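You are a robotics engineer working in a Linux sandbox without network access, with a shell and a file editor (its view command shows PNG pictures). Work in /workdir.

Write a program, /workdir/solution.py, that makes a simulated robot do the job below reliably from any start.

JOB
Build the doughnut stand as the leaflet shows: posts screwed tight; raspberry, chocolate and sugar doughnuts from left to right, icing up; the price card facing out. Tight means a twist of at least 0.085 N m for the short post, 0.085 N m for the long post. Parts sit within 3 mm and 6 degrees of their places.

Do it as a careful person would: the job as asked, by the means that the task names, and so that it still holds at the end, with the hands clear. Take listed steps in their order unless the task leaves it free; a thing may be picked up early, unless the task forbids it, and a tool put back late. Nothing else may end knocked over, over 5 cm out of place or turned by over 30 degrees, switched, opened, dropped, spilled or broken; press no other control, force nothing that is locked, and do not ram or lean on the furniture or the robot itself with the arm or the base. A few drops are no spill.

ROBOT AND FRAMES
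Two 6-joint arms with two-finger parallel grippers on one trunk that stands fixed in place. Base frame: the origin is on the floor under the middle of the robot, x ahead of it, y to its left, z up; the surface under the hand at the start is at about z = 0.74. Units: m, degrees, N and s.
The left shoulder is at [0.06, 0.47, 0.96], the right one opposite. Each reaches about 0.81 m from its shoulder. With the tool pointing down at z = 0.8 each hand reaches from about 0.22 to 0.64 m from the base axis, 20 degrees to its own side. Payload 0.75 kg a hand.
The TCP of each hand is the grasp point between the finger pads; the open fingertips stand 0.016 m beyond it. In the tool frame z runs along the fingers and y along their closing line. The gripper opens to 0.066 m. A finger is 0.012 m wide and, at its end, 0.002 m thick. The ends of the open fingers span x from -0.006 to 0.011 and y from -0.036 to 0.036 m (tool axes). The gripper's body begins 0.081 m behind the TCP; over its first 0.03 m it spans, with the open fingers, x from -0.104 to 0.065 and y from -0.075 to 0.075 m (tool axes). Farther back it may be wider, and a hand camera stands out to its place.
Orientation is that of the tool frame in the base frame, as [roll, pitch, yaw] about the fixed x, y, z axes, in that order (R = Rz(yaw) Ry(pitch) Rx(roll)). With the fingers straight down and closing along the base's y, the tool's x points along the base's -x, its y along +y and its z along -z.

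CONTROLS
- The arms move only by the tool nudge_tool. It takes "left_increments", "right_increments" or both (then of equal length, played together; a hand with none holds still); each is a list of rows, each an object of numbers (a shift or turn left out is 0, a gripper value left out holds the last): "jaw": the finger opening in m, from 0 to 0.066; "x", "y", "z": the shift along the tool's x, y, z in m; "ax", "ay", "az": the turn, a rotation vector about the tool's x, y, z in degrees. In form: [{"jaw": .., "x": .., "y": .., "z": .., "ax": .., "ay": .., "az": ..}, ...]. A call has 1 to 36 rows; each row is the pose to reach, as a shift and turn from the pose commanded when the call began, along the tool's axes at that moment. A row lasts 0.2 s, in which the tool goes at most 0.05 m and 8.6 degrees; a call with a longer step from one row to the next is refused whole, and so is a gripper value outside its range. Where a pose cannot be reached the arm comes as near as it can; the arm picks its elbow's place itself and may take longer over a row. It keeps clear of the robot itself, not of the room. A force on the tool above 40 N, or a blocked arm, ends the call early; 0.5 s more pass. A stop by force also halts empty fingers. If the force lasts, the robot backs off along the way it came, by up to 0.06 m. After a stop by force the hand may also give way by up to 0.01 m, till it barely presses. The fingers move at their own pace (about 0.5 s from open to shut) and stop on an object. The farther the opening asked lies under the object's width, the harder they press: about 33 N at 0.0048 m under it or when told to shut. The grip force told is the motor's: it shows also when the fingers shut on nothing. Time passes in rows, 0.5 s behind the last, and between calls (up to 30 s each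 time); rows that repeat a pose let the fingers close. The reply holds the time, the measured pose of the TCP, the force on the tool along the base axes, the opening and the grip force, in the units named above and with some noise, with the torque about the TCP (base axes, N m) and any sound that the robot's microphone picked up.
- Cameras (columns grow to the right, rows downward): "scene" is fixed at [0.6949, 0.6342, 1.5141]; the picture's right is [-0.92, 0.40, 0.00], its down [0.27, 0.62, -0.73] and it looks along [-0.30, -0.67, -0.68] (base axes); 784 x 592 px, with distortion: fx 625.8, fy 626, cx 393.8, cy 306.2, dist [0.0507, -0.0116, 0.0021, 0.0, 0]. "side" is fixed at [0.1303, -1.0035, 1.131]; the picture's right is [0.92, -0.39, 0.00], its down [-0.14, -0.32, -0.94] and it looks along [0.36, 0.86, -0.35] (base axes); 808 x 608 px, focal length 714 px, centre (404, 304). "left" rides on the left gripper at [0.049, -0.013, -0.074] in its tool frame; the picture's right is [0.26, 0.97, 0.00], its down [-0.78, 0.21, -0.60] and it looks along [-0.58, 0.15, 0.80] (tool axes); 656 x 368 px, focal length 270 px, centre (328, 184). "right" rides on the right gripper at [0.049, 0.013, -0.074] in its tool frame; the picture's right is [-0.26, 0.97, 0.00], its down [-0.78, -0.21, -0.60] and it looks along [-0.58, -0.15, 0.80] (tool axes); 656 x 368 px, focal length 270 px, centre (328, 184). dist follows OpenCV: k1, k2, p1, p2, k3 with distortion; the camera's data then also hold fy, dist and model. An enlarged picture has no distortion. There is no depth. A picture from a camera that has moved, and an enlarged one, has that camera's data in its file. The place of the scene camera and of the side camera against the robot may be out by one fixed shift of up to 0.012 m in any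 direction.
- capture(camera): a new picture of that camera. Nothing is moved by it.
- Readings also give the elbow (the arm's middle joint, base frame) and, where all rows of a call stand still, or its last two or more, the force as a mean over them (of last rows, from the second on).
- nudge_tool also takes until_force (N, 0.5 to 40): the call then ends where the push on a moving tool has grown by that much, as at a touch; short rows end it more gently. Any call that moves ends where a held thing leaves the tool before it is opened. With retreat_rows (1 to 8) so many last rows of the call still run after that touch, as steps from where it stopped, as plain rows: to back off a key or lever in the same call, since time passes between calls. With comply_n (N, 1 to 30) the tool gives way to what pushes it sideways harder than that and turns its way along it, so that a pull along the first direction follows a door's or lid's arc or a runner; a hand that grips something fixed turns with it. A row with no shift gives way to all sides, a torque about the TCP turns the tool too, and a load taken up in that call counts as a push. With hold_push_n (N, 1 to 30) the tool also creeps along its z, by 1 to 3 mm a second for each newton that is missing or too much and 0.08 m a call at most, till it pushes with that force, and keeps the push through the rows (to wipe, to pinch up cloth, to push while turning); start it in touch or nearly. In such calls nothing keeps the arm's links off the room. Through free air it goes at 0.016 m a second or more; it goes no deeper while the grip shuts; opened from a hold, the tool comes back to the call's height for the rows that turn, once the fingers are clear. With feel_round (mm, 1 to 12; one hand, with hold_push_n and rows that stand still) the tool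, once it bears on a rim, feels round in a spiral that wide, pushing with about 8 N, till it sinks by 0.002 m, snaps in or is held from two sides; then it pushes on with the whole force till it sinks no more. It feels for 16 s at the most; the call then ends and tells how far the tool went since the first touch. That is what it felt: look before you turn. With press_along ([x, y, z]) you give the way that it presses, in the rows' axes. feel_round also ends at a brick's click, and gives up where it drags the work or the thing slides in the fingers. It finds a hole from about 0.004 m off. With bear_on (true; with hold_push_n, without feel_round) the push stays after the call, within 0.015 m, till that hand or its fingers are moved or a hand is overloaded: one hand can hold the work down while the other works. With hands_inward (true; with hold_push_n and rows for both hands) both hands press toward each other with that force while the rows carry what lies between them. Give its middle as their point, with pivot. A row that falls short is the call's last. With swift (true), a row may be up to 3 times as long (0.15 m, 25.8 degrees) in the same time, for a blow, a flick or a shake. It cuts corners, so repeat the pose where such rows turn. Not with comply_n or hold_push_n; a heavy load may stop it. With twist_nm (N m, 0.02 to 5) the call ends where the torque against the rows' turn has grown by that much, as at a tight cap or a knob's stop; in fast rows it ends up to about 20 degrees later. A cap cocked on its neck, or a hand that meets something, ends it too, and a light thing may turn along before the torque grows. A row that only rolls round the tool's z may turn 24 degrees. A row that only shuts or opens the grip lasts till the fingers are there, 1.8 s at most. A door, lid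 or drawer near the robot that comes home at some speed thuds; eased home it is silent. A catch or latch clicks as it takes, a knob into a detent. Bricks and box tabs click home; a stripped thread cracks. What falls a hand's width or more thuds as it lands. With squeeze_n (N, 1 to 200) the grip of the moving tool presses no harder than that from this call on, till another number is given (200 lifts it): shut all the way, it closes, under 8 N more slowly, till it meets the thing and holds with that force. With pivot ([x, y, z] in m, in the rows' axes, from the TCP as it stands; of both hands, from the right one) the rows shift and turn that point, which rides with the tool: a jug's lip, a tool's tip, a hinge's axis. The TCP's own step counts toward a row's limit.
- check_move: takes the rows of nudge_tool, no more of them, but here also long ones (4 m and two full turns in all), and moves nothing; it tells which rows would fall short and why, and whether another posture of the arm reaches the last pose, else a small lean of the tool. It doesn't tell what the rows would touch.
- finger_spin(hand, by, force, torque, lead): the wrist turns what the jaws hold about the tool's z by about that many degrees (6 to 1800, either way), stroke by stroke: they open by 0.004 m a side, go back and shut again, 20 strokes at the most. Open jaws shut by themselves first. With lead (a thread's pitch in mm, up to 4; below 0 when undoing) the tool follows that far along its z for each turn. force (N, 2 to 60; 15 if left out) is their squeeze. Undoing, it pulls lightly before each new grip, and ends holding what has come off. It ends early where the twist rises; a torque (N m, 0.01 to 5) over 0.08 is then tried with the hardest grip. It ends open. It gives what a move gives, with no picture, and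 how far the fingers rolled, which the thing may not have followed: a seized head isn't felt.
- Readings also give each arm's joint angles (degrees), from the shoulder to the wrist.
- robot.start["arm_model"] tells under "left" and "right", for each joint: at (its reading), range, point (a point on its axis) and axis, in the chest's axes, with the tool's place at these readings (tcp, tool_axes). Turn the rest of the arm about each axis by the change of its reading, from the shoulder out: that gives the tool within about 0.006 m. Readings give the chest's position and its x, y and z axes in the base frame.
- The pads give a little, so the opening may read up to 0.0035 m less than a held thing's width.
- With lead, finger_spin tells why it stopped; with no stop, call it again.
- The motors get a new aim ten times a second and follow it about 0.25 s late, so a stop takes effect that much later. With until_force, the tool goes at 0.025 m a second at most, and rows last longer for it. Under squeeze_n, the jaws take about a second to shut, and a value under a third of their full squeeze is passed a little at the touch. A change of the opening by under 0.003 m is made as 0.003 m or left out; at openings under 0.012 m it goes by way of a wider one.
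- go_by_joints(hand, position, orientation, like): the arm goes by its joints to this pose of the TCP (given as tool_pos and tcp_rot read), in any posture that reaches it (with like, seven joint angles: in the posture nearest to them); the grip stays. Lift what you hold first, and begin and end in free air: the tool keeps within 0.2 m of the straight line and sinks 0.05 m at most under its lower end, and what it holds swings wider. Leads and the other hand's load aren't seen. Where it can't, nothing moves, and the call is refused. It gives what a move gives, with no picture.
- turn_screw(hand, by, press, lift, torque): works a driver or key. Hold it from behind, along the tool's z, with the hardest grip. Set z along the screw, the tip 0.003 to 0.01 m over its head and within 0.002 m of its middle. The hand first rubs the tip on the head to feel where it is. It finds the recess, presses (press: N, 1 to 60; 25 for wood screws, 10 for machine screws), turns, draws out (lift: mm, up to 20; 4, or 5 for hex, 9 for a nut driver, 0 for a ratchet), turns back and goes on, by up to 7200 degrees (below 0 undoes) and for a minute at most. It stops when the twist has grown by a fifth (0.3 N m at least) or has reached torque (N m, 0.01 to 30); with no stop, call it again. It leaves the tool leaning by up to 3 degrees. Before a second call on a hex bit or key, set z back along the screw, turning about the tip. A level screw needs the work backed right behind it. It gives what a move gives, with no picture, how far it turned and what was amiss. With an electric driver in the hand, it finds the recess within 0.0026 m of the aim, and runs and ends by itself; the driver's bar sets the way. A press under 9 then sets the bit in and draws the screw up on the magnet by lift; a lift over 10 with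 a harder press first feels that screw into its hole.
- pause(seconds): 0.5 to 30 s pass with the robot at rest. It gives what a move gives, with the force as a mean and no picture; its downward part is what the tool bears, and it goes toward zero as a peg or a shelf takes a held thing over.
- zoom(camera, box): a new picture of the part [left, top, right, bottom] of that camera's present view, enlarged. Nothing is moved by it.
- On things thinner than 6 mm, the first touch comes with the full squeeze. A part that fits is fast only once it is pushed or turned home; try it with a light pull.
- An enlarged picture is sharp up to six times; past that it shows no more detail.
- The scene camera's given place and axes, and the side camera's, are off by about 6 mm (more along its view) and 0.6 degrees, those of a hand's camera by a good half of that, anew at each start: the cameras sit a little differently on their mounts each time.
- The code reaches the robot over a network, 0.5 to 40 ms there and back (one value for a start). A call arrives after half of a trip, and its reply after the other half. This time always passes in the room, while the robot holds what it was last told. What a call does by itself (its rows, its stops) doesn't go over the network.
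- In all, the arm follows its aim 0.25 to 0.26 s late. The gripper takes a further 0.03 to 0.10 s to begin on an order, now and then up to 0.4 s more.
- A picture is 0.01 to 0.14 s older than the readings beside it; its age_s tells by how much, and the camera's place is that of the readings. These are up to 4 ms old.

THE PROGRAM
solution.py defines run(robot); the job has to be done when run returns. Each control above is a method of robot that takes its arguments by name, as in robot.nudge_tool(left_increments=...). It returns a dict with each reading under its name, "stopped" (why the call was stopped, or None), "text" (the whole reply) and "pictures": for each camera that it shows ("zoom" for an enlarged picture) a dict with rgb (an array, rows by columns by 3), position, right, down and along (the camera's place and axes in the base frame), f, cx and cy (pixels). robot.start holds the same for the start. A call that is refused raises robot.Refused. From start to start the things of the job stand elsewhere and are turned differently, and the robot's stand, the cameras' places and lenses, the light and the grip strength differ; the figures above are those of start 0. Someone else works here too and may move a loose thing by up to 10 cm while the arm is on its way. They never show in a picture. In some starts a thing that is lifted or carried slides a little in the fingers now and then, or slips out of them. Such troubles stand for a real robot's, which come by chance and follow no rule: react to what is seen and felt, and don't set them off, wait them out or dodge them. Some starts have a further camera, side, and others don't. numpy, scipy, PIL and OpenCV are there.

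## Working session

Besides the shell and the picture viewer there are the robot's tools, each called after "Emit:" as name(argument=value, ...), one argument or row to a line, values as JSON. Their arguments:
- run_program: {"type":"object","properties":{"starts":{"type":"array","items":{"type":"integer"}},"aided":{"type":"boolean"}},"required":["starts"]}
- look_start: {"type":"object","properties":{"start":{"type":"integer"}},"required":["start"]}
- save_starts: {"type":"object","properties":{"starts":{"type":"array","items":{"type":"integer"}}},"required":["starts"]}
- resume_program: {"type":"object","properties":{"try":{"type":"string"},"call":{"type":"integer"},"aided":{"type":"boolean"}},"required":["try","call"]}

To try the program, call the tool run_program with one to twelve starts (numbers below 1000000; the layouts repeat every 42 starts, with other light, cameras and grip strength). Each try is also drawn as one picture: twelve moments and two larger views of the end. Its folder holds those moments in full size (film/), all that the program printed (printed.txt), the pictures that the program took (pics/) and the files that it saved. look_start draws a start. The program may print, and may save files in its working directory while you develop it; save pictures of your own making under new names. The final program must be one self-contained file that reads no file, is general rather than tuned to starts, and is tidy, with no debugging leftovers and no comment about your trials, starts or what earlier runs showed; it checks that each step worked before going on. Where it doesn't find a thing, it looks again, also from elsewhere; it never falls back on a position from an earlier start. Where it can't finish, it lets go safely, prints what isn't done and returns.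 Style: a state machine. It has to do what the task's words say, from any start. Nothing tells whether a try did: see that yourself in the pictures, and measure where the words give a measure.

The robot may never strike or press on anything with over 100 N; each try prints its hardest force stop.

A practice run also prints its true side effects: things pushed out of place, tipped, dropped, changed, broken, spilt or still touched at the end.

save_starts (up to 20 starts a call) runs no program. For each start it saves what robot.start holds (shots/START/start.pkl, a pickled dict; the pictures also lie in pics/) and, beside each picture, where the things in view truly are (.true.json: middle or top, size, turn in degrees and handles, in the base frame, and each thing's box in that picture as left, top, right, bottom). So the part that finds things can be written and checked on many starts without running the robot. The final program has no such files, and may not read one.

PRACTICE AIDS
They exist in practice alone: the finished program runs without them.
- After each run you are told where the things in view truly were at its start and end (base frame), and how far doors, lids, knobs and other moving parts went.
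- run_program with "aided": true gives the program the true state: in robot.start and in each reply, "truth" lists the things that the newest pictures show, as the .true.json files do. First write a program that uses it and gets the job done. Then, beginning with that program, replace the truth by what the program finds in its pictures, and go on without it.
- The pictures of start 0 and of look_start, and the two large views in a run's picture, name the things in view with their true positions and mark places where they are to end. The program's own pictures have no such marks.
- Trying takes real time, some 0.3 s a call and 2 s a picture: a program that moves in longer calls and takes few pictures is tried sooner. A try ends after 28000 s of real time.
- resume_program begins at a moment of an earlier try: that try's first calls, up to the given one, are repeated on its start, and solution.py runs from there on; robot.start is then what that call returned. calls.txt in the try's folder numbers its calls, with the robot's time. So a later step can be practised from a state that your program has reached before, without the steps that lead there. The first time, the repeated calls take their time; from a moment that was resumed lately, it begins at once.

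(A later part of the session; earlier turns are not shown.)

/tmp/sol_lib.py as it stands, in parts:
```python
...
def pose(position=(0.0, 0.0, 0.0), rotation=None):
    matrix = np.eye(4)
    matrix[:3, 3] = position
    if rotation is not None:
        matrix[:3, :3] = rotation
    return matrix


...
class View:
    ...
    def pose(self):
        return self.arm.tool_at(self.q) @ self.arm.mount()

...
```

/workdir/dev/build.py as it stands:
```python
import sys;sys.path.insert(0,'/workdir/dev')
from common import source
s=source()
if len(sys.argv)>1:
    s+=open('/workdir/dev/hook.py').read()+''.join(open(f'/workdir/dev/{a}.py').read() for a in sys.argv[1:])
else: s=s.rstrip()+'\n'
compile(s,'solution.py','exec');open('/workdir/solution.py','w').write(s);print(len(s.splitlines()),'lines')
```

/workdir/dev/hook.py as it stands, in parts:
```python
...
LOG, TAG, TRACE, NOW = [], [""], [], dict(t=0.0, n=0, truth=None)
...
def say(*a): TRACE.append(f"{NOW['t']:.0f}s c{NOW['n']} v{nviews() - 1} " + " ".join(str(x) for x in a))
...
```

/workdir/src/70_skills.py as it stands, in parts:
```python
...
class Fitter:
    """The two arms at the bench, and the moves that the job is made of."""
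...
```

```bash
cd /workdir; cat dev/hook.py; cat dev/judge.py; grep -n "class Flank" -A70 src/58_things.py; grep -n "def plan_side_view" -A32 src/65_plan.py
```

```text
# ================= dev hook
import pickle, time, traceback, sys
np.set_printoptions(precision=1, suppress=True, linewidth=250)
LOG, TAG, TRACE, NOW = [], [""], [], dict(t=0.0, n=0, truth=None)


class Logged:
    def __init__(self, robot):
        self._r, self.start, self.Refused = robot, robot.start, robot.Refused

    def __getattr__(self, name):
        def call(**kw):
            reply = getattr(self._r, name)(**kw)
            NOW["n"] += 1
            NOW["t"] = reply.get("t", NOW["t"])
            slim = {k: v for k, v in reply.items() if k not in ("pictures", "truth", "text")}
            if reply.get("truth"): NOW["truth"] = reply["truth"]
            if reply.get("sound"): say("SOUND", reply["sound"])
            if reply.get("stopped") and "torque grew" not in reply["stopped"]: say("STOP", reply["stopped"][:110])
            LOG.append(dict(kind="call", n=NOW["n"], name=name, kw=kw, reply=slim, truth=reply.get("truth")))
            return reply
        return call


def nviews(): return sum(e["kind"] == "view" for e in LOG)
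def say(*a): TRACE.append(f"{NOW['t']:.0f}s c{NOW['n']} v{nviews() - 1} " + " ".join(str(x) for x in a))
def mm(T): return to_twist(T) * [1e3, 1e3, 1e3, 1, 1, 1]
def note(**kw): LOG.append(dict(kind="note", view=nviews() - 1, **kw))
_view_init = View.__init__


def _logged_view(self, picture, arm=None):
    tint = arm.table_tint if arm else None
    _view_init(self, picture, arm)
    self.index = nviews()
    LOG.append(dict(kind="view", index=self.index, meta={k: v for k, v in picture.items() if k != "rgb"}, tag=TAG[0], tint=tint,
                    png=cv2.imencode(".png", self.rgb[..., ::-1])[1].tobytes(),
                    hand=arm and arm.hand, q=arm and arm.q.copy(), opening=arm and arm.opening, errors=arm and arm.errors.copy()))


View.__init__ = _logged_view


def wrap_call(owner, name, before=None, after=None, tag=False):
    if owner is not None and not hasattr(owner, name): return
    f = globals()[name] if owner is None else getattr(owner, name)
    def g(*a, **k):
        old = TAG[0]
        if tag: TAG[0] = name
        try:
            if before: before(*a, **k)
            r = f(*a, **k)
            if after: after(r, *a, **k)
            return r
        finally: TAG[0] = old
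    if owner is None: globals()[name] = g
    else: setattr(owner, name, g)


def _fit(r, t, views, guess, spread, reaches=True, **k):
    if TAG[0] != "study": say("   fit", t.kind, "held" if k.get("frame") else "", mm(inverse(guess) @ r[0]), "s%.2f" % r[1])
    note(what="fit", thing=t.kind, views=[v.index for v in views], guess=guess, found=r[0], support=r[1], held=bool(k.get("frame")), tag=TAG[0], spread=spread, reaches=reaches)
def _veins(r, view, guess, *a, **k):
    if TAG[0] != "calibrate": say("   veins", r[1], mm(inverse(guess) @ r[0])[[0, 1, 2, 5]]); note(what="veins", guess=guess, found=r[0], n=r[1])
def _bench(r, b, atlas):
    say("bench", {k: len(b.loose(k)) for k in KINDS}, "base", b.stand.pose[:2, 3] * 1e3, round(heading(b.stand.pose[:3, 0])))
    note(what="bench", views=[v.index for v in atlas.views], **state_of(b))
def state_of(b):
    d = {k: v for k, v in vars(b).items() if k not in ("stand", "things")}
    return pickle.loads(pickle.dumps(dict(d, pose=b.stand.pose, veins=b.stand.veins, things=[(t.kind, t.pose) for t in b.things])))
wrap_call(Thing, "fit", after=_fit)
def _held(r, t, view, held):
    say("   held", t.kind, (r[0][:3, 3] - held[:3, 3]) * 1e3, mm(r[0] @ inverse(held))[3:], "s%.2f" % r[1])
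    note(what="fit", thing=t.kind, views=[view.index], guess=held, found=r[0], support=r[1], held=True, tag=TAG[0])
wrap_call(Thing, "fit_held", after=_held)
wrap_call(None, "fit_veins", after=_veins)
wrap_call(None, "fit_slab", after=lambda r, view, guess, *a: TAG[0] != "calibrate" and say("   outlines s%.2f" % r[1], mm(inverse(guess) @ r[0])[[0, 1, 2, 5]]))
wrap_call(Bench, "read", after=_bench)
wrap_call(Stand, "calibrate_on", after=lambda r, s, *a, **k: say("calibrated", len(s.sightings), s.sightings[-1][0].errors / ERROR_SPREAD))
wrap_call(Fitter, "pick", tag=True, before=lambda f, a, t, r: say("pick", a.hand, t.kind, t.place * 1e3, "tilt %.0f az %.0f" % (lean(r[:, 2]), heading(-r[:, 0]))),
          after=lambda r, f, a, t, rot: say("   picked", r, a.opening, a.reply[a.hand + "_grip_force"]))
wrap_call(Fitter, "press", after=lambda r, f, e, s, d, p, *a, **k: say("   press %.1f of %.1f" % (r * 1e3, d * 1e3), (apply(f.arm.tool, p) - apply(e, p))[:2] * 1e3))
wrap_call(Fitter, "play", after=lambda r, *a: say("   play %.1f" % (r * 1e3)))
wrap_call(Arm, "roll", after=lambda r, a, d, pace=20, **k: d > 0 and d != 75 and say("   roll %.0f" % d, r, k, a.tool[:3, 3] * 1e3, a.reply[a.hand + "_grip_force"]))
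wrap_call(Fitter, "drag", tag=True, before=lambda f, a, g, s: say("drag", a.hand, s * 1e3, "tilt %.0f" % lean(g[:3, 2])), after=lambda r, f, *a: say("   base", f.stand.pose[:2, 3] * 1e3, round(heading(f.stand.pose[:3, 0]))))
wrap_call(Fitter, "set_down", tag=True, before=lambda f, s: say("set_down", s[:3, 3] * 1e3))
for _n in ("fit_disc", "stand_post", "tighten", "thread_ring", "insert_card", "survey", "calibrate", "find_base", "ferry", "right_post", "turn_over", "inspect"):
    wrap_call(Fitter, _n, tag=True, before=lambda f, *a, _n=_n, **k: say(_n, *[x for x in a if isinstance(x, int)]))
wrap_call(Job, "inspect", tag=True)
_print = print
def print(*a):
    NOW["p"] = NOW.get("p", 0) + 1
    if NOW["p"] <= 4 or not str(a[0]).startswith("Setback"): _print(f"{NOW['t']:.0f}s", str(a[0])[:400 if "Traceback" in str(a[0]) else 110].replace("\n", " "))
    say("PRINT", *a)
    if sys.exc_info()[2]: say("   at", " < ".join(f.name for f in traceback.extract_tb(sys.exc_info()[2])[::-1] if f.name not in ("g", "call")))


def dev_main(body):
    def run(robot):
        try:
            body(Logged(robot))
        except Exception:
            print(traceback.format_exc(limit=-3))
        _print("calls", NOW["n"], "t", NOW["t"], "views", nviews(), "cpu", round(time.process_time()), "MB", __import__("resource").getrusage(0).ru_maxrss // 1024)
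        pickle.dump(LOG, open("log.pkl", "wb")); open("trace.txt", "w").write("\n".join(TRACE) + "\n")
    return run


def snapshot(job):
    f = job.fitter
    d = state_of(job.bench); d["veins"] = None
    d["extra"] = [{k: v for k, v in vars(t).items() if k not in ("rate", "shape")} for t in job.bench.things]
    return dict(bench=d, arms=[{k: pickle.loads(pickle.dumps(getattr(a, k))) for k in ("errors", "lag_trim", "jaw", "table_tint", "command", "load")} for a in f.arms],
                arm=f.arms.index(f.arm), thing=f.thing and (f.thing.kind, f.thing.pose), held=f.held, call=NOW["n"] + NOW.get("base", 0))


def restore(robot, snap):
    robot.start = dict(robot.start, pictures={h: robot.capture(camera=h)["pictures"][h] for h in ("left", "right")})
    job = Job(robot); f, b = job.fitter, job.bench
    d = dict(snap["bench"])
    b.stand.pose, b.stand.veins = d.pop("pose"), {h: v.astype(np.float32) for h, v in d.pop("veins").items()}
    b.things = [Thing(k, p) for k, p in d.pop("things")]
    for t, e in zip(b.things, d.pop("extra", [])): vars(t).update(e)
    d.pop('racked', 0); d.pop('card_in_holder', 0)
    vars(b).update(d)
    for a, s in zip(f.arms, snap["arms"]): vars(a).update(s); b.stand.tips[a] = None
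    f.arm, f.thing, f.held = f.arms[snap["arm"]], snap["thing"] and Thing(*snap["thing"]), snap["held"]
    NOW["base"] = snap["call"]; job.surveys = 1
    note(what="bench", views=[], **state_of(b))
    return job


wrap_call(Job, "next_step", after=lambda r, j: (note(what="snap", state=r.name, **snapshot(j)), say("== call", NOW["n"] + NOW.get("base", 0), r.name)))


def full(robot):
    if "SNAP" in globals():
        job = restore(robot, SNAP); survey = job.states[State.SURVEY]
        def once():
            job.states[State.SURVEY] = survey
            return job.next_step()
        job.states[State.SURVEY] = once
    else:
        job = Job(robot)
    try: job.work()
    finally: note(what="end", **state_of(job.bench))


run = dev_main(full)
wrap_call(Arm, "haul", after=lambda r, a, s: say("   hauled", a.tool[:3, 3] * 1e3, a.reply[a.hand + "_force"], a.opening))
wrap_call(Fitter, "put_aside", tag=True, before=lambda f: say("put_aside"))


def _stack(r, f, stud):
    t = None
    if r is not None and NOW["truth"]:
        p = f.stand.place(r.place) + 0.0105 * UP
        c = [x for x in NOW["truth"] if "dough" in x["name"] and np.linalg.norm(np.array(x["centre"]) - p) < 0.013]
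        refs = [x["centre"][:2] for x in NOW["truth"] if ("disc" in x["name"] or "post" in x["name"]) and flat_distance(x["centre"], p) < 0.013]
        refs += [apply(pose(np.r_[x["centre"][:2], 0], rot_z(x["yaw"])), STUDS[stud])[:2] for x in NOW["truth"] if "base" in x["name"]]
        if c and refs: t = (np.array(c[0]["centre"][:2]) - np.mean(refs, 0)) * 1e3
    say("   stack", stud, len(f.bench.built[stud]) - 2, r and r.kind, r and (f.stand.pose[:3, :3] @ (r.place - STUDS[stud]))[:2] * 1e3, "true", t)
wrap_call(Fitter, "read_stack", tag=True, after=_stack)
wrap_call(Fitter, "retake_ring", tag=True, after=lambda r, f, *a: say("   retaken", r is not None, f.arm.hand, "tilt %.0f" % lean(f.arm.tool[:3, 2]), f.arm.opening))


def true_near(p):
    c = sorted((x for x in NOW["truth"] or [] if "centre" in x), key=lambda x: np.linalg.norm(np.array(x["centre"]) - p))[:1]
    return c and {k: v for k, v in c[0].items() if k not in ("box", "handles", "boxes")}
wrap_call(Fitter, "study", tag=True, after=lambda r, f, t: (say("study", r, t.kind, t.middle * 1e3, "lean %.0f to %.0f" % (lean(t.pose[:3, 2]), heading(t.pose[:3, 2])), true_near(t.middle)), note(what="study", thing=t.kind, found=t.pose, ok=r)))
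wrap_call(Bench, "seek", after=lambda r, b, k, v: (say("seek", k, [t.middle * 1e3 for t in r]), note(what="seek", thing=k, views=[x.index for x in v], **state_of(b))))
wrap_call(Bench, "read_posts", after=lambda r, b, a: say("posts", [t.kind for t in b.things if t.kind in POSTS], b.built))
wrap_call(Fitter, "check_card", tag=True, after=lambda r, f: say("card in slot", f.bench.card_in_slot))
wrap_call(Fitter, "search", tag=True)
wrap_call(None, "fit_shape", after=lambda r, views, shape, guess, *a, **k: TAG[0] == "check_card" and shape is CARD_SHAPE and say("card fit", len(views), mm(inverse(guess) @ r[0]), "s%.2f" % r[1]))


def true_ring(stand, local):
    p = stand.place(local) + 0.0105 * UP
    c = [x for x in NOW["truth"] or [] if "dough" in x["name"] and np.linalg.norm(np.array(x["centre"]) - p) < 0.013]
    return np.r_[np.array(c[0]["centre"][:2]) * 1e3, c[0]["yaw"]] if c else np.full(3, np.nan)
def _upset(f, stud, top): NOW["stand"] = f.stand
wrap_call(Fitter, "is_upset", tag=True, before=_upset, after=lambda r, f, stud, top: r and say("UPSET", stud))
wrap_call(Fitter, "take_off", tag=True, before=lambda f, stud, top: say("take_off", stud))
def _flank(r, s, view, base, place):
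    s.true = true_ring(NOW["stand"], place); s.index = view.index; note(what="flank", base=base, place=place, true=s.true)
def _find(r, s, view, base):
    t = true_ring(NOW["stand"], s.place) - s.true
    say("   flank", view.arm.hand, round(s.place[2] / RING_HEIGHT + 0.5), "like %.2f" % r[0], (base[:3, :3] @ r[1])[:2] * 1e3, "true", t)
    note(what="flank_find", base=base, before=s.index, place=s.place, true=t)
wrap_call(Flank, "__init__", after=_flank)
wrap_call(Flank, "find", after=_find)
import pickle,sys,glob,re,numpy as np
for path in sorted(sum((glob.glob(f'/workdir/runs/{a}*') for a in sys.argv[1:]),[])):
    try:L=pickle.load(open(path+'/log.pkl','rb'))
    except Exception:print(path,'no log');continue
    T=open(path+'/trace.txt').read()
    truths=[e['truth'] for e in L if e['kind']=='call' and e['truth']]
    k=len(truths);calls=[e for e in L if e['kind']=='call']
    last=[e['truth'] for e in calls[-60:] if e['truth']][::-1]
    def find(name,p,tol=0.012):
        for t in last:
            c=[x for x in t if name in x['name'] and np.linalg.norm(np.array(x['centre'])-p)<tol]
            if c:return c[0]
    base=next((x for t in last for x in t if 'base' in x['name']),None);out=[]
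    if base:
        a=np.radians(base['yaw']);R=np.array([[np.cos(a),-np.sin(a)],[np.sin(a),np.cos(a)]])
        for x,fl,n in((-.085,'rasp',3),(0,'choc',4),(.085,'sugar',3)):
            p=np.array(base['centre'][:2])+R@(x,.022);d=find('disc',np.r_[p,.772]);po=find('post',np.r_[p,.819 if n==3 else .830])
            refs=[p]+[o['centre'][:2] for o in(d,po) if o];p=np.mean(refs,0)
            rs=[find(fl,np.r_[p,.787+.021*i],0.009) for i in range(n)]
            out.append(fl+' '+' '.join('--' if r is None else '%.1f%s'%(1e3*np.linalg.norm(r['centre'][:2]-p),'(t%d)'%r['tilt'] if r.get('tilt',0)>3 else '') for r in rs)+(' post %.0f'%(po['centre'][2]*1e3) if po else ''))
        p=np.array(base['centre'][:2])+R@(0,-.048);c=find('card',np.r_[p,.791])
        out.append('card '+('--' if c is None else '%.1f z%.0f yaw %.0f t%s'%(1e3*np.linalg.norm(c['centre'][:2]-p),c['centre'][2]*1e3,(c['yaw']-base['yaw']+180)%360-180,c.get('tilt'))))
    tw=[e for e in L if e['kind']=='note' and e['what']=='end']
    print(path.split('/')[-1],'OK ' if 'stand is built' in T else 'BAD','sb',T.count('PRINT Setback'),'|',' | '.join(out),'| tw',tw and tw[0]['twists'],'t',calls[-1]['reply'].get('t'))
199:class Flank:
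200-    """How a doughnut looks from the side while it is the top one of its stack, and where on the stand it lies then."""
201-
202-    POINTS = lathe([(0.018 + 0.011 * np.cos(a), RING_HEIGHT / 2 + 0.011 * np.sin(a)) for a in np.radians(range(-45, 46, 5))], 180)
203-    POINTS = POINTS[np.abs(heading(POINTS.T)) < 75]
204-    SHIFTS = 0.0004 * np.array([(x, y, 0) for x in range(-15, 16) for y in range(-15, 16)])
205-
206-    def __init__(self, view, base, place):
207-        self.place, self.facing = place, heading(apply(inverse(base), view.pose[:3, 3]) - place)
208-        self.grains = self.grain(view, [base @ pose(place, rot_z(self.facing + turn)) for turn in range(-20, 21)])
209-
210-    def grain(self, view, frames):
211-        """For each pose of the doughnut, the fine pattern of light and shade that the view shows on its flank."""
212-        light = np.log(view.light + 0.1)
213-        samples = view.sample(light - cv2.GaussianBlur(light, (0, 0), 3),
214-                              view.project(np.array([apply(frame, self.POINTS) for frame in frames])))
215-        samples -= samples.mean(1, keepdims=True)
216-        return samples / (np.linalg.norm(samples, axis=1, keepdims=True) + 1e-6)
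217-
218-    def find(self, view, base):
219-        """How well a later view from the same place shows the doughnut, and how far it has shifted."""
220-        likeness = self.grain(view, [base @ pose(self.place + shift, rot_z(self.facing)) for shift in self.SHIFTS]) @ self.grains.T
221-        return likeness.max(), self.SHIFTS[likeness.max(1).argmax()]
222-
223-
224-def card_slide(view, held):
225-    """How far the held card has slid along its length, by the near end of its top edge; its faces only mirror."""
226-    end = np.sign(held[0, 0])
227-    steps = end * apply(inverse(held), PAD)[0] + np.arange(-0.014, 0.02, 0.0001)
228-    lines = [[(end * (CARD[0] / 2 + step), y, CARD[2]) for step in steps] for y in (-0.0006, 0.0, 0.0006)]
229-    light = view.sample(view.light, view.project(apply(held, lines), view.arm.mount())).mean(0)
230-    rise = ndimage.gaussian_filter1d(np.log(light + 0.15), 4, order=1)
231-    peaks = (rise >= ndimage.maximum_filter1d(rise, 15)) & (rise > 0.4 * rise.max())
232-    return end * steps[np.argmax(peaks)]
233-
234-
144:def plan_side_view(arms, bench, stud, working, last):
145-    """Ways to see a stack from the side, past its neighbours; first the last one, which is given on the stand."""
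146-    middle, yaw = bench.stand.place(STUDS[stud] + 0.04 * UP), heading(bench.stand.pose[:3, 0])
147-    looks = [(abs(aside) / 20 + abs(tilt - 15) / 5, arm,
148-              tool_seeing(arm, middle, 0.18, tool_rotation(yaw + side + aside, tilt), HAND_PICTURE[1] / 2))
149-             for arm in arms for side in (90, -90) for aside in range(-45, 46, 15) for tilt in (8, 15, 22)]
150-    return plan_looks(bench, looks + [(-30.0, arm, bench.stand.pose @ tool) for arm, tool in last], working)
151-
152-
153-def plan_regrip(arms, bench, ring, working, lift):
154-    """The arm and the tool pose with which a doughnut on its post can be lifted, if need be by its upper part."""
155-    obstacles = bench.obstacles(under=ring.place)
156-
157-    def option(arm, rotation, rise):
158-        grip = shifted(ring.grip_pose(rotation), rise * UP)
159-        tools = [grip, shifted(grip, 0.02 * UP), shifted(grip, lift * UP), grip @ pose((0.0, 0.0, -0.04))]
160-        cost = awkwardness(arm, tools, WIDE_OPEN, obstacles, 0.6) + 3 * unseen_marble(arm, tools[-1], bench.stand)
161-        return cost + lean(rotation[:, 2]) / 15 + rise / 0.004 + 2 * (arm is not working), (arm, grip)
162-
163-    return cheapest(option(arm, tool_rotation(azimuth, tilt), rise) for arm in arms for tilt in TILTS
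164-                    for azimuth in range(0, 360, 15) for rise in (0.001, 0.005))[1]
165-
166-
167-class Spots:
168-    """The free spots for a part, each with how ill it suits the arm that is to take the part from there."""
169-
170-    def __init__(self, bench, thing, receiver, keep_off=()):
171-        self.bench, self.thing, self.receiver, self.grip_costs = bench, thing, receiver, {}
172-        others = [part for part in bench.obstacles(but=[thing]) if part is not bench.tray] + list(keep_off)
173-        gap = np.min([footprint_gap(MAP, part) for part in others], axis=0)
174-        away, span = flat_distance(MAP, thing.place), flat_distance(MAP, receiver.shoulder)
175-        free = (gap > 0.042) & (bench.margins > 0.05) & (np.abs(footprint_gap(MAP, bench.tray)) > 0.04)
176-        strains = 25 * np.maximum(span - 0.56, 0.0) + 4 * ramp(gap, 0.09, 0.042) ** 2 + 2 * away
```

```bash
cd /workdir; cat > dev/force_upset.py <<'EOF'


_is_upset = Fitter.is_upset
def _forced(f, stud, top):
    r = _is_upset(f, stud, top)
    if "pick" not in NOW:
        k = int(abs(f.stand.pose[0, 3]) * 1e6) % 7
        NOW["pick"] = [(0, 2), (0, 3), (1, 2), (1, 3), (1, 4), (2, 2), (2, 3)][k]
    if NOW["pick"] == (stud, len(f.bench.built[stud]) - 2):
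        NOW["pick"] = None
        say("FORCED UPSET", stud, len(f.bench.built[stud]) - 2)
        return True
    return r
Fitter.is_upset = _forced
EOF
python3 dev/build.py force_upset; cp -r src src_059
```

```text
2999 lines
```

Emit:
run_program(
  starts=[86,92,96,97,98,99,100,101],
  aided=true,
)

```text
start 86: the program ran to its end; ended at 2281 s after 1504 calls; force stops 0; side effects: none; picture: runs/059_start86/film.png
truly, at the start (base frame, m): marble stand base middle [0.555, -0.068, 0.762], turned 82.0 degrees; price card middle [0.289, 0.238, 0.775], turned -103.0 degrees; slate disc middle [0.336, 0.082, 0.744], turned -154.0 degrees; mini raspberry doughnut middle [0.402, -0.399, 0.756], turned 85.0 degrees; mini raspberry doughnut middle [0.607, -0.439, 0.756], turned 170.0 degrees; mini raspberry doughnut middle [0.292, -0.539, 0.753], turned -75.0 degrees; slate disc middle [0.456, 0.287, 0.744], turned -85.0 degrees; mini chocolate doughnut middle [0.318, -0.392, 0.756], turned -74.0 degrees; mini chocolate doughnut middle [0.494, -0.321, 0.756], turned -7.0 degrees; mini chocolate doughnut middle [0.48, -0.491, 0.756], turned 60.0 degrees; mini chocolate doughnut middle [0.409, -0.314, 0.756], turned 127.0 degrees; slate disc middle [0.415, 0.396, 0.744], turned -167.0 degrees; mini sugar doughnut middle [0.394, -0.527, 0.756], turned -79.0 degrees; mini sugar doughnut middle [0.587, -0.543, 0.756], turned 42.0 degrees; mini sugar doughnut middle [0.487, -0.406, 0.756], turned -32.0 degrees; short post middle [0.621, 0.241, 0.79], turned -101.0 degrees
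truly, at the end (base frame, m): marble stand base middle [0.394, 0.078, 0.762], turned 62.0 degrees; price card middle [0.437, 0.054, 0.791], turned 62.0 degrees; slate disc middle [0.375, 0.088, 0.772], turned -144.0 degrees; mini raspberry doughnut middle [0.334, 0.011, 0.808], turned 122.0 degrees; mini raspberry doughnut middle [0.334, 0.013, 0.787], turned -157.0 degrees; mini raspberry doughnut middle [0.334, 0.013, 0.829], turned 74.0 degrees; slate disc middle [0.335, 0.013, 0.772], turned -73.0 degrees; mini chocolate doughnut middle [0.374, 0.089, 0.808], turned -40.0 degrees; mini chocolate doughnut middle [0.374, 0.089, 0.829], turned 13.0 degrees; mini chocolate doughnut middle [0.375, 0.089, 0.85], turned 100.0 degrees; mini chocolate doughnut middle [0.374, 0.089, 0.787], turned 160.0 degrees; slate disc middle [0.415, 0.164, 0.772], turned 135.0 degrees; mini sugar doughnut middle [0.415, 0.163, 0.829], turned -32.0 degrees; mini sugar doughnut middle [0.415, 0.163, 0.808], turned 165.0 degrees; mini sugar doughnut middle [0.416, 0.163, 0.787], turned 10.0 degrees; short post middle [0.334, 0.013, 0.819], turned -109.0 degrees
226s Setback in PLACE_BASE: the left arm was stopped: stopped in row 5 (left hand): the held thing left the tool; t
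286s Setback in SURVEY: the right arm fell short of a pose
620s Setback in DISCS: the disc is not where it was
2051s Setback in DOUGHNUTS: the right arm was stopped: stopped in row 5 (right hand): the held thing left the tool; 
2281s The doughnut stand is built.
calls 1504 t 2281.0 views 330 cpu 144 MB 583

start 92: the program ran to its end; ended at 2281 s after 1505 calls; force stops 0; side effects: none; picture: runs/059_start92/film.png
truly, at the start (base frame, m): marble stand base middle [0.473, -0.047, 0.762], turned 1.0 degrees; price card middle [0.352, 0.331, 0.775], turned -61.0 degrees; slate disc middle [0.362, 0.13, 0.744], turned 28.0 degrees; mini raspberry doughnut middle [0.398, -0.275, 0.756], turned 90.0 degrees; mini raspberry doughnut middle [0.568, -0.275, 0.756], turned 157.0 degrees; mini raspberry doughnut middle [0.389, -0.5, 0.75], turned 55.0 degrees; slate disc middle [0.525, 0.113, 0.744], turned -130.0 degrees; mini chocolate doughnut middle [0.313, -0.275, 0.756], turned -69.0 degrees; mini chocolate doughnut middle [0.481, -0.177, 0.756], turned -174.0 degrees; mini chocolate doughnut middle [0.483, -0.36, 0.756], turned 65.0 degrees; mini chocolate doughnut middle [0.398, -0.19, 0.756], turned 132.0 degrees; slate disc middle [0.264, 0.028, 0.744], turned -37.0 degrees; mini sugar doughnut middle [0.381, -0.381, 0.756], turned -180.0 degrees; mini sugar doughnut middle [0.712, -0.296, 0.75], turned -152.0 degrees; mini sugar doughnut middle [0.483, -0.275, 0.756], turned -27.0 degrees; short post middle [0.581, 0.282, 0.79], turned -67.0 degrees
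truly, at the end (base frame, m): marble stand base middle [0.42, 0.095, 0.762], turned 11.0 degrees; price card middle [0.429, 0.048, 0.791], turned 12.0 degrees; slate disc middle [0.416, 0.117, 0.772], turned 28.0 degrees; mini raspberry doughnut middle [0.333, 0.101, 0.808], turned -155.0 degrees; mini raspberry doughnut middle [0.333, 0.101, 0.787], turned -159.0 degrees; mini raspberry doughnut middle [0.331, 0.101, 0.829], turned -80.0 degrees; slate disc middle [0.331, 0.1, 0.772], turned -133.0 degrees; mini chocolate doughnut middle [0.416, 0.118, 0.808], turned -8.0 degrees; mini chocolate doughnut middle [0.414, 0.117, 0.829], turned -124.0 degrees; mini chocolate doughnut middle [0.415, 0.117, 0.85], turned 66.0 degrees; mini chocolate doughnut middle [0.414, 0.115, 0.787], turned -175.0 degrees; slate disc middle [0.499, 0.134, 0.772], turned -104.0 degrees; mini sugar doughnut middle [0.498, 0.133, 0.808], turned 161.0 degrees; mini sugar doughnut middle [0.499, 0.134, 0.829], turned -14.0 degrees; mini sugar doughnut middle [0.501, 0.134, 0.787], turned -57.0 degrees; short post middle [0.332, 0.1, 0.819], turned -146.0 degrees
334s Setback in DISCS: the left arm was stopped: stopped in row 6 (left hand): the held thing left the tool; the co
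2281s The doughnut stand is built.
calls 1505 t 2280.8 views 260 cpu 119 MB 512

start 96: the program ran to its end; ended at 1913 s after 1183 calls; force stops 0; side effects: none; picture: runs/059_start96/film.png
truly, at the start (base frame, m): marble stand base middle [0.474, 0.026, 0.762], turned 93.0 degrees; price card middle [0.361, 0.228, 0.775], turned -99.0 degrees; slate disc middle [0.349, 0.076, 0.744], turned -79.0 degrees; mini raspberry doughnut middle [0.47, -0.322, 0.756], turned 102.0 degrees; mini raspberry doughnut middle [0.649, -0.254, 0.756], turned -104.0 degrees; mini raspberry doughnut middle [0.342, -0.499, 0.75], turned 170.0 degrees; slate disc middle [0.663, -0.086, 0.744], turned -143.0 degrees; mini chocolate doughnut middle [0.387, -0.34, 0.756], turned -57.0 degrees; mini chocolate doughnut middle [0.535, -0.22, 0.756], turned 10.0 degrees; mini chocolate doughnut middle [0.572, -0.386, 0.756], turned 77.0 degrees; mini chocolate doughnut middle [0.452, -0.239, 0.756], turned 144.0 degrees; slate disc middle [0.692, 0.301, 0.744], turned -41.0 degrees; mini sugar doughnut middle [0.489, -0.405, 0.756], turned -149.0 degrees; mini sugar doughnut middle [0.693, -0.412, 0.754], turned -95.0 degrees; mini sugar doughnut middle [0.553, -0.303, 0.756], turned -15.0 degrees; short post middle [0.553, 0.281, 0.79], turned -123.0 degrees
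truly, at the end (base frame, m): marble stand base middle [0.356, 0.034, 0.762], turned 91.0 degrees; price card middle [0.404, 0.035, 0.791], turned 91.0 degrees; slate disc middle [0.336, -0.052, 0.772], turned 1.0 degrees; mini raspberry doughnut middle [0.336, -0.053, 0.808], turned 84.0 degrees; mini raspberry doughnut middle [0.335, -0.051, 0.829], turned -62.0 degrees; mini raspberry doughnut middle [0.335, -0.052, 0.787], turned -128.0 degrees; slate disc middle [0.333, 0.119, 0.772], turned -137.0 degrees; mini chocolate doughnut middle [0.335, 0.034, 0.808], turned -20.0 degrees; mini chocolate doughnut middle [0.335, 0.033, 0.829], turned 4.0 degrees; mini chocolate doughnut middle [0.334, 0.033, 0.85], turned 109.0 degrees; mini chocolate doughnut middle [0.333, 0.034, 0.787], turned 165.0 degrees; slate disc middle [0.334, 0.033, 0.772], turned -70.0 degrees; mini sugar doughnut middle [0.333, 0.118, 0.808], turned 125.0 degrees; mini sugar doughnut middle [0.333, 0.118, 0.829], turned -22.0 degrees; mini sugar doughnut middle [0.334, 0.119, 0.787], turned 17.0 degrees; short post middle [0.336, -0.051, 0.819], turned -158.0 degrees
216s Setback in PLACE_BASE: the disc is not where it was
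1238s Setback in DOUGHNUTS: the right arm was stopped: stopped in row 1 (right hand): the held thing left the tool; 
1913s The doughnut stand is built.
calls 1183 t 1912.7 views 221 cpu 110 MB 511

start 97: the program ran to its end; ended at 1634 s after 1044 calls; force stops 0; side effects: none; picture: runs/059_start97/film.png
truly, at the start (base frame, m): marble stand base middle [0.356, 0.068, 0.762], turned -75.0 degrees; price card middle [0.296, 0.378, 0.775], turned -70.0 degrees; slate disc middle [0.42, 0.302, 0.744], turned 117.0 degrees; mini raspberry doughnut middle [0.433, -0.242, 0.756], turned 91.0 degrees; mini raspberry doughnut middle [0.657, -0.228, 0.754], turned 167.0 degrees; mini raspberry doughnut middle [0.338, -0.366, 0.756], turned 134.0 degrees; slate disc middle [0.408, 0.421, 0.744], turned -113.0 degrees; mini chocolate doughnut middle [0.348, -0.243, 0.756], turned -68.0 degrees; mini chocolate doughnut middle [0.516, -0.156, 0.756], turned -1.0 degrees; mini chocolate doughnut middle [0.519, -0.326, 0.756], turned 66.0 degrees; mini chocolate doughnut middle [0.431, -0.157, 0.756], turned 133.0 degrees; slate disc middle [0.622, 0.057, 0.744], turned -148.0 degrees; mini sugar doughnut middle [0.434, -0.327, 0.756], turned -160.0 degrees; mini sugar doughnut middle [0.735, -0.21, 0.75], turned -92.0 degrees; mini sugar doughnut middle [0.518, -0.241, 0.756], turned -26.0 degrees; short post middle [0.603, 0.253, 0.79], turned -127.0 degrees
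truly, at the end (base frame, m): marble stand base middle [0.344, 0.049, 0.762], turned -69.0 degrees; price card middle [0.299, 0.033, 0.791], turned -69.0 degrees; slate disc middle [0.365, 0.057, 0.772], turned -23.0 degrees; mini raspberry doughnut middle [0.333, 0.138, 0.787], turned 1.0 degrees; mini raspberry doughnut middle [0.336, 0.137, 0.829], turned -143.0 degrees; mini raspberry doughnut middle [0.335, 0.136, 0.808], turned 56.0 degrees; slate disc middle [0.335, 0.136, 0.772], turned -152.0 degrees; mini chocolate doughnut middle [0.366, 0.058, 0.829], turned -48.0 degrees; mini chocolate doughnut middle [0.366, 0.056, 0.787], turned 31.0 degrees; mini chocolate doughnut middle [0.364, 0.057, 0.85], turned 97.0 degrees; mini chocolate doughnut middle [0.364, 0.057, 0.808], turned 163.0 degrees; slate disc middle [0.395, -0.023, 0.772], turned -145.0 degrees; mini sugar doughnut middle [0.395, -0.024, 0.808], turned -99.0 degrees; mini sugar doughnut middle [0.395, -0.021, 0.829], turned 36.0 degrees; mini sugar doughnut middle [0.394, -0.022, 0.787], turned 44.0 degrees; short post middle [0.395, -0.023, 0.819], turned 176.0 degrees
1634s The doughnut stand is built.
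calls 1044 t 1634.2 views 190 cpu 86 MB 541

start 98: the program ran to its end; ended at 1968 s after 1252 calls; force stops 0; side effects: none; picture: runs/059_start98/film.png
truly, at the start (base frame, m): marble stand base middle [0.51, 0.04, 0.762], turned -80.0 degrees; price card middle [0.332, 0.248, 0.775], turned -79.0 degrees; slate disc middle [0.692, 0.286, 0.744], turned 6.0 degrees; mini raspberry doughnut middle [0.485, -0.258, 0.756], turned 86.0 degrees; mini raspberry doughnut middle [0.672, -0.258, 0.756], turned 92.0 degrees; mini raspberry doughnut middle [0.446, -0.504, 0.75], turned 103.0 degrees; slate disc middle [0.456, 0.349, 0.744], turned -122.0 degrees; mini chocolate doughnut middle [0.4, -0.252, 0.756], turned -73.0 degrees; mini chocolate doughnut middle [0.576, -0.179, 0.756], turned -6.0 degrees; mini chocolate doughnut middle [0.563, -0.349, 0.756], turned 61.0 degrees; mini chocolate doughnut middle [0.491, -0.173, 0.756], turned 128.0 degrees; slate disc middle [0.646, 0.132, 0.744], turned -99.0 degrees; mini sugar doughnut middle [0.479, -0.343, 0.756], turned -165.0 degrees; mini sugar doughnut middle [0.667, -0.405, 0.755], turned 96.0 degrees; mini sugar doughnut middle [0.57, -0.264, 0.756], turned -31.0 degrees; short post middle [0.598, 0.325, 0.79], turned -93.0 degrees
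truly, at the end (base frame, m): marble stand base middle [0.439, 0.166, 0.762], turned -102.0 degrees; price card middle [0.393, 0.177, 0.791], turned -102.0 degrees; slate disc middle [0.443, 0.079, 0.772], turned 22.0 degrees; mini raspberry doughnut middle [0.478, 0.245, 0.787], turned 114.0 degrees; mini raspberry doughnut middle [0.478, 0.245, 0.829], turned 139.0 degrees; mini raspberry doughnut middle [0.478, 0.245, 0.808], turned 176.0 degrees; slate disc middle [0.479, 0.245, 0.772], turned -105.0 degrees; mini chocolate doughnut middle [0.462, 0.161, 0.808], turned -47.0 degrees; mini chocolate doughnut middle [0.46, 0.163, 0.85], turned 31.0 degrees; mini chocolate doughnut middle [0.46, 0.163, 0.829], turned 90.0 degrees; mini chocolate doughnut middle [0.46, 0.162, 0.787], turned 156.0 degrees; slate disc middle [0.46, 0.162, 0.772], turned 34.0 degrees; mini sugar doughnut middle [0.443, 0.079, 0.808], turned -11.0 degrees; mini sugar doughnut middle [0.443, 0.078, 0.829], turned -91.0 degrees; mini sugar doughnut middle [0.443, 0.08, 0.787], turned 27.0 degrees; short post middle [0.443, 0.079, 0.819], turned -80.0 degrees
1678s Setback in CENTRE: the fingers missed the sugar
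1968s The doughnut stand is built.
calls 1252 t 1968.2 views 244 cpu 103 MB 562

start 99: the program ran to its end; ended at 1606 s after 1058 calls; force stops 0; side effects: none; picture: runs/059_start99/film.png
truly, at the start (base frame, m): marble stand base middle [0.478, -0.046, 0.762], turned 162.0 degrees; price card middle [0.38, 0.329, 0.775], turned -120.0 degrees; slate disc middle [0.395, 0.12, 0.744], turned -98.0 degrees; mini raspberry doughnut middle [0.435, -0.316, 0.756], turned 86.0 degrees; mini raspberry doughnut middle [0.635, -0.305, 0.756], turned -67.0 degrees; mini raspberry doughnut middle [0.287, -0.538, 0.75], turned -150.0 degrees; slate disc middle [0.548, 0.475, 0.744], turned 145.0 degrees; mini chocolate doughnut middle [0.35, -0.31, 0.756], turned -73.0 degrees; mini chocolate doughnut middle [0.526, -0.236, 0.756], turned -6.0 degrees; mini chocolate doughnut middle [0.515, -0.406, 0.756], turned 61.0 degrees; mini chocolate doughnut middle [0.441, -0.231, 0.756], turned 128.0 degrees; slate disc middle [0.303, 0.137, 0.744], turned 166.0 degrees; mini sugar doughnut middle [0.396, -0.448, 0.755], turned -155.0 degrees; mini sugar doughnut middle [0.643, -0.431, 0.756], turned 29.0 degrees; mini sugar doughnut middle [0.52, -0.321, 0.756], turned -31.0 degrees; short post middle [0.574, 0.285, 0.79], turned -100.0 degrees
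truly, at the end (base frame, m): marble stand base middle [0.377, 0.019, 0.762], turned 135.0 degrees; price card middle [0.41, 0.054, 0.791], turned 136.0 degrees; slate disc middle [0.421, -0.056, 0.772], turned -103.0 degrees; mini raspberry doughnut middle [0.422, -0.058, 0.787], turned 132.0 degrees; mini raspberry doughnut middle [0.421, -0.056, 0.829], turned -16.0 degrees; mini raspberry doughnut middle [0.422, -0.056, 0.808], turned -45.0 degrees; slate disc middle [0.3, 0.063, 0.772], turned 90.0 degrees; mini chocolate doughnut middle [0.361, 0.004, 0.787], turned -18.0 degrees; mini chocolate doughnut middle [0.361, 0.003, 0.808], turned 50.0 degrees; mini chocolate doughnut middle [0.361, 0.003, 0.85], turned 76.0 degrees; mini chocolate doughnut middle [0.36, 0.002, 0.829], turned 175.0 degrees; slate disc middle [0.361, 0.004, 0.772], turned 161.0 degrees; mini sugar doughnut middle [0.3, 0.063, 0.829], turned -117.0 degrees; mini sugar doughnut middle [0.3, 0.063, 0.808], turned 65.0 degrees; mini sugar doughnut middle [0.301, 0.062, 0.787], turned -55.0 degrees; short post middle [0.422, -0.056, 0.819], turned -152.0 degrees
1606s The doughnut stand is built.
calls 1058 t 1605.7 views 180 cpu 85 MB 551

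start 100: the program ran to its end; ended at 1890 s after 1212 calls; force stops 0; side effects: none; picture: runs/059_start100/film.png
truly, at the start (base frame, m): marble stand base middle [0.494, -0.027, 0.762], turned -160.0 degrees; price card middle [0.345, 0.389, 0.775], turned -60.0 degrees; slate disc middle [0.457, 0.174, 0.744], turned -19.0 degrees; mini raspberry doughnut middle [0.428, -0.315, 0.756], turned 100.0 degrees; mini raspberry doughnut middle [0.608, -0.271, 0.756], turned 14.0 degrees; mini raspberry doughnut middle [0.301, -0.482, 0.75], turned -1.0 degrees; slate disc middle [0.466, 0.336, 0.744], turned -113.0 degrees; mini chocolate doughnut middle [0.344, -0.33, 0.756], turned -59.0 degrees; mini chocolate doughnut middle [0.496, -0.216, 0.756], turned 8.0 degrees; mini chocolate doughnut middle [0.527, -0.383, 0.756], turned 75.0 degrees; mini chocolate doughnut middle [0.413, -0.231, 0.756], turned 142.0 degrees; slate disc middle [0.339, 0.201, 0.744], turned -54.0 degrees; mini sugar doughnut middle [0.443, -0.398, 0.756], turned -151.0 degrees; mini sugar doughnut middle [0.627, -0.346, 0.756], turned 177.0 degrees; mini sugar doughnut middle [0.511, -0.3, 0.756], turned -17.0 degrees; short post middle [0.601, 0.236, 0.79], turned -81.0 degrees
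truly, at the end (base frame, m): marble stand base middle [0.414, 0.094, 0.762], turned -152.0 degrees; price card middle [0.391, 0.136, 0.791], turned -151.0 degrees; slate disc middle [0.425, 0.074, 0.772], turned -34.0 degrees; mini raspberry doughnut middle [0.5, 0.115, 0.787], turned 77.0 degrees; mini raspberry doughnut middle [0.499, 0.116, 0.829], turned -17.0 degrees; mini raspberry doughnut middle [0.498, 0.116, 0.808], turned 5.0 degrees; slate disc middle [0.35, 0.034, 0.772], turned -105.0 degrees; mini chocolate doughnut middle [0.425, 0.075, 0.808], turned 19.0 degrees; mini chocolate doughnut middle [0.424, 0.076, 0.829], turned 66.0 degrees; mini chocolate doughnut middle [0.425, 0.075, 0.85], turned 172.0 degrees; mini chocolate doughnut middle [0.426, 0.076, 0.787], turned 31.0 degrees; slate disc middle [0.5, 0.115, 0.772], turned -129.0 degrees; mini sugar doughnut middle [0.35, 0.034, 0.808], turned -101.0 degrees; mini sugar doughnut middle [0.349, 0.034, 0.829], turned -134.0 degrees; mini sugar doughnut middle [0.351, 0.035, 0.787], turned 22.0 degrees; short post middle [0.5, 0.115, 0.819], turned -140.0 degrees
277s Setback in DISCS: the disc is not where it was
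1890s The doughnut stand is built.
calls 1212 t 1889.6 views 221 cpu 108 MB 520

start 101: the program ran to its end; ended at 1590 s after 959 calls; force stops 0; side effects: none; picture: runs/059_start101/film.png
truly, at the start (base frame, m): marble stand base middle [0.419, 0.044, 0.762], turned -81.0 degrees; price card middle [0.305, 0.318, 0.775], turned -77.0 degrees; slate disc middle [0.469, 0.344, 0.744], turned -114.0 degrees; mini raspberry doughnut middle [0.403, -0.323, 0.756], turned 102.0 degrees; mini raspberry doughnut middle [0.606, -0.286, 0.756], turned 12.0 degrees; mini raspberry doughnut middle [0.315, -0.452, 0.756], turned 67.0 degrees; slate disc middle [0.599, 0.484, 0.744], turned 54.0 degrees; mini chocolate doughnut middle [0.319, -0.34, 0.756], turned -57.0 degrees; mini chocolate doughnut middle [0.469, -0.222, 0.756], turned 10.0 degrees; mini chocolate doughnut middle [0.503, -0.389, 0.756], turned 77.0 degrees; mini chocolate doughnut middle [0.385, -0.239, 0.756], turned 144.0 degrees; slate disc middle [0.562, 0.06, 0.744], turned -94.0 degrees; mini sugar doughnut middle [0.42, -0.406, 0.756], turned -149.0 degrees; mini sugar doughnut middle [0.635, -0.366, 0.755], turned 12.0 degrees; mini sugar doughnut middle [0.486, -0.305, 0.756], turned -15.0 degrees; short post middle [0.597, 0.311, 0.79], turned -84.0 degrees
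truly, at the end (base frame, m): marble stand base middle [0.394, 0.029, 0.762], turned -86.0 degrees; price card middle [0.346, 0.026, 0.791], turned -86.0 degrees; slate disc middle [0.415, 0.031, 0.772], turned -129.0 degrees; mini raspberry doughnut middle [0.408, 0.115, 0.787], turned 66.0 degrees; mini raspberry doughnut middle [0.409, 0.115, 0.829], turned 16.0 degrees; mini raspberry doughnut middle [0.409, 0.115, 0.808], turned 73.0 degrees; slate disc middle [0.409, 0.115, 0.772], turned -1.0 degrees; mini chocolate doughnut middle [0.416, 0.03, 0.85], turned -144.0 degrees; mini chocolate doughnut middle [0.417, 0.031, 0.808], turned 71.0 degrees; mini chocolate doughnut middle [0.417, 0.031, 0.787], turned 112.0 degrees; mini chocolate doughnut middle [0.414, 0.031, 0.829], turned 127.0 degrees; slate disc middle [0.422, -0.055, 0.772], turned -159.0 degrees; mini sugar doughnut middle [0.422, -0.054, 0.787], turned -94.0 degrees; mini sugar doughnut middle [0.423, -0.052, 0.829], turned 55.0 degrees; mini sugar doughnut middle [0.423, -0.053, 0.808], turned 39.0 degrees; short post middle [0.409, 0.115, 0.819], turned -90.0 degrees
1590s The doughnut stand is built.
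calls 959 t 1590.3 views 185 cpu 89 MB 549
```

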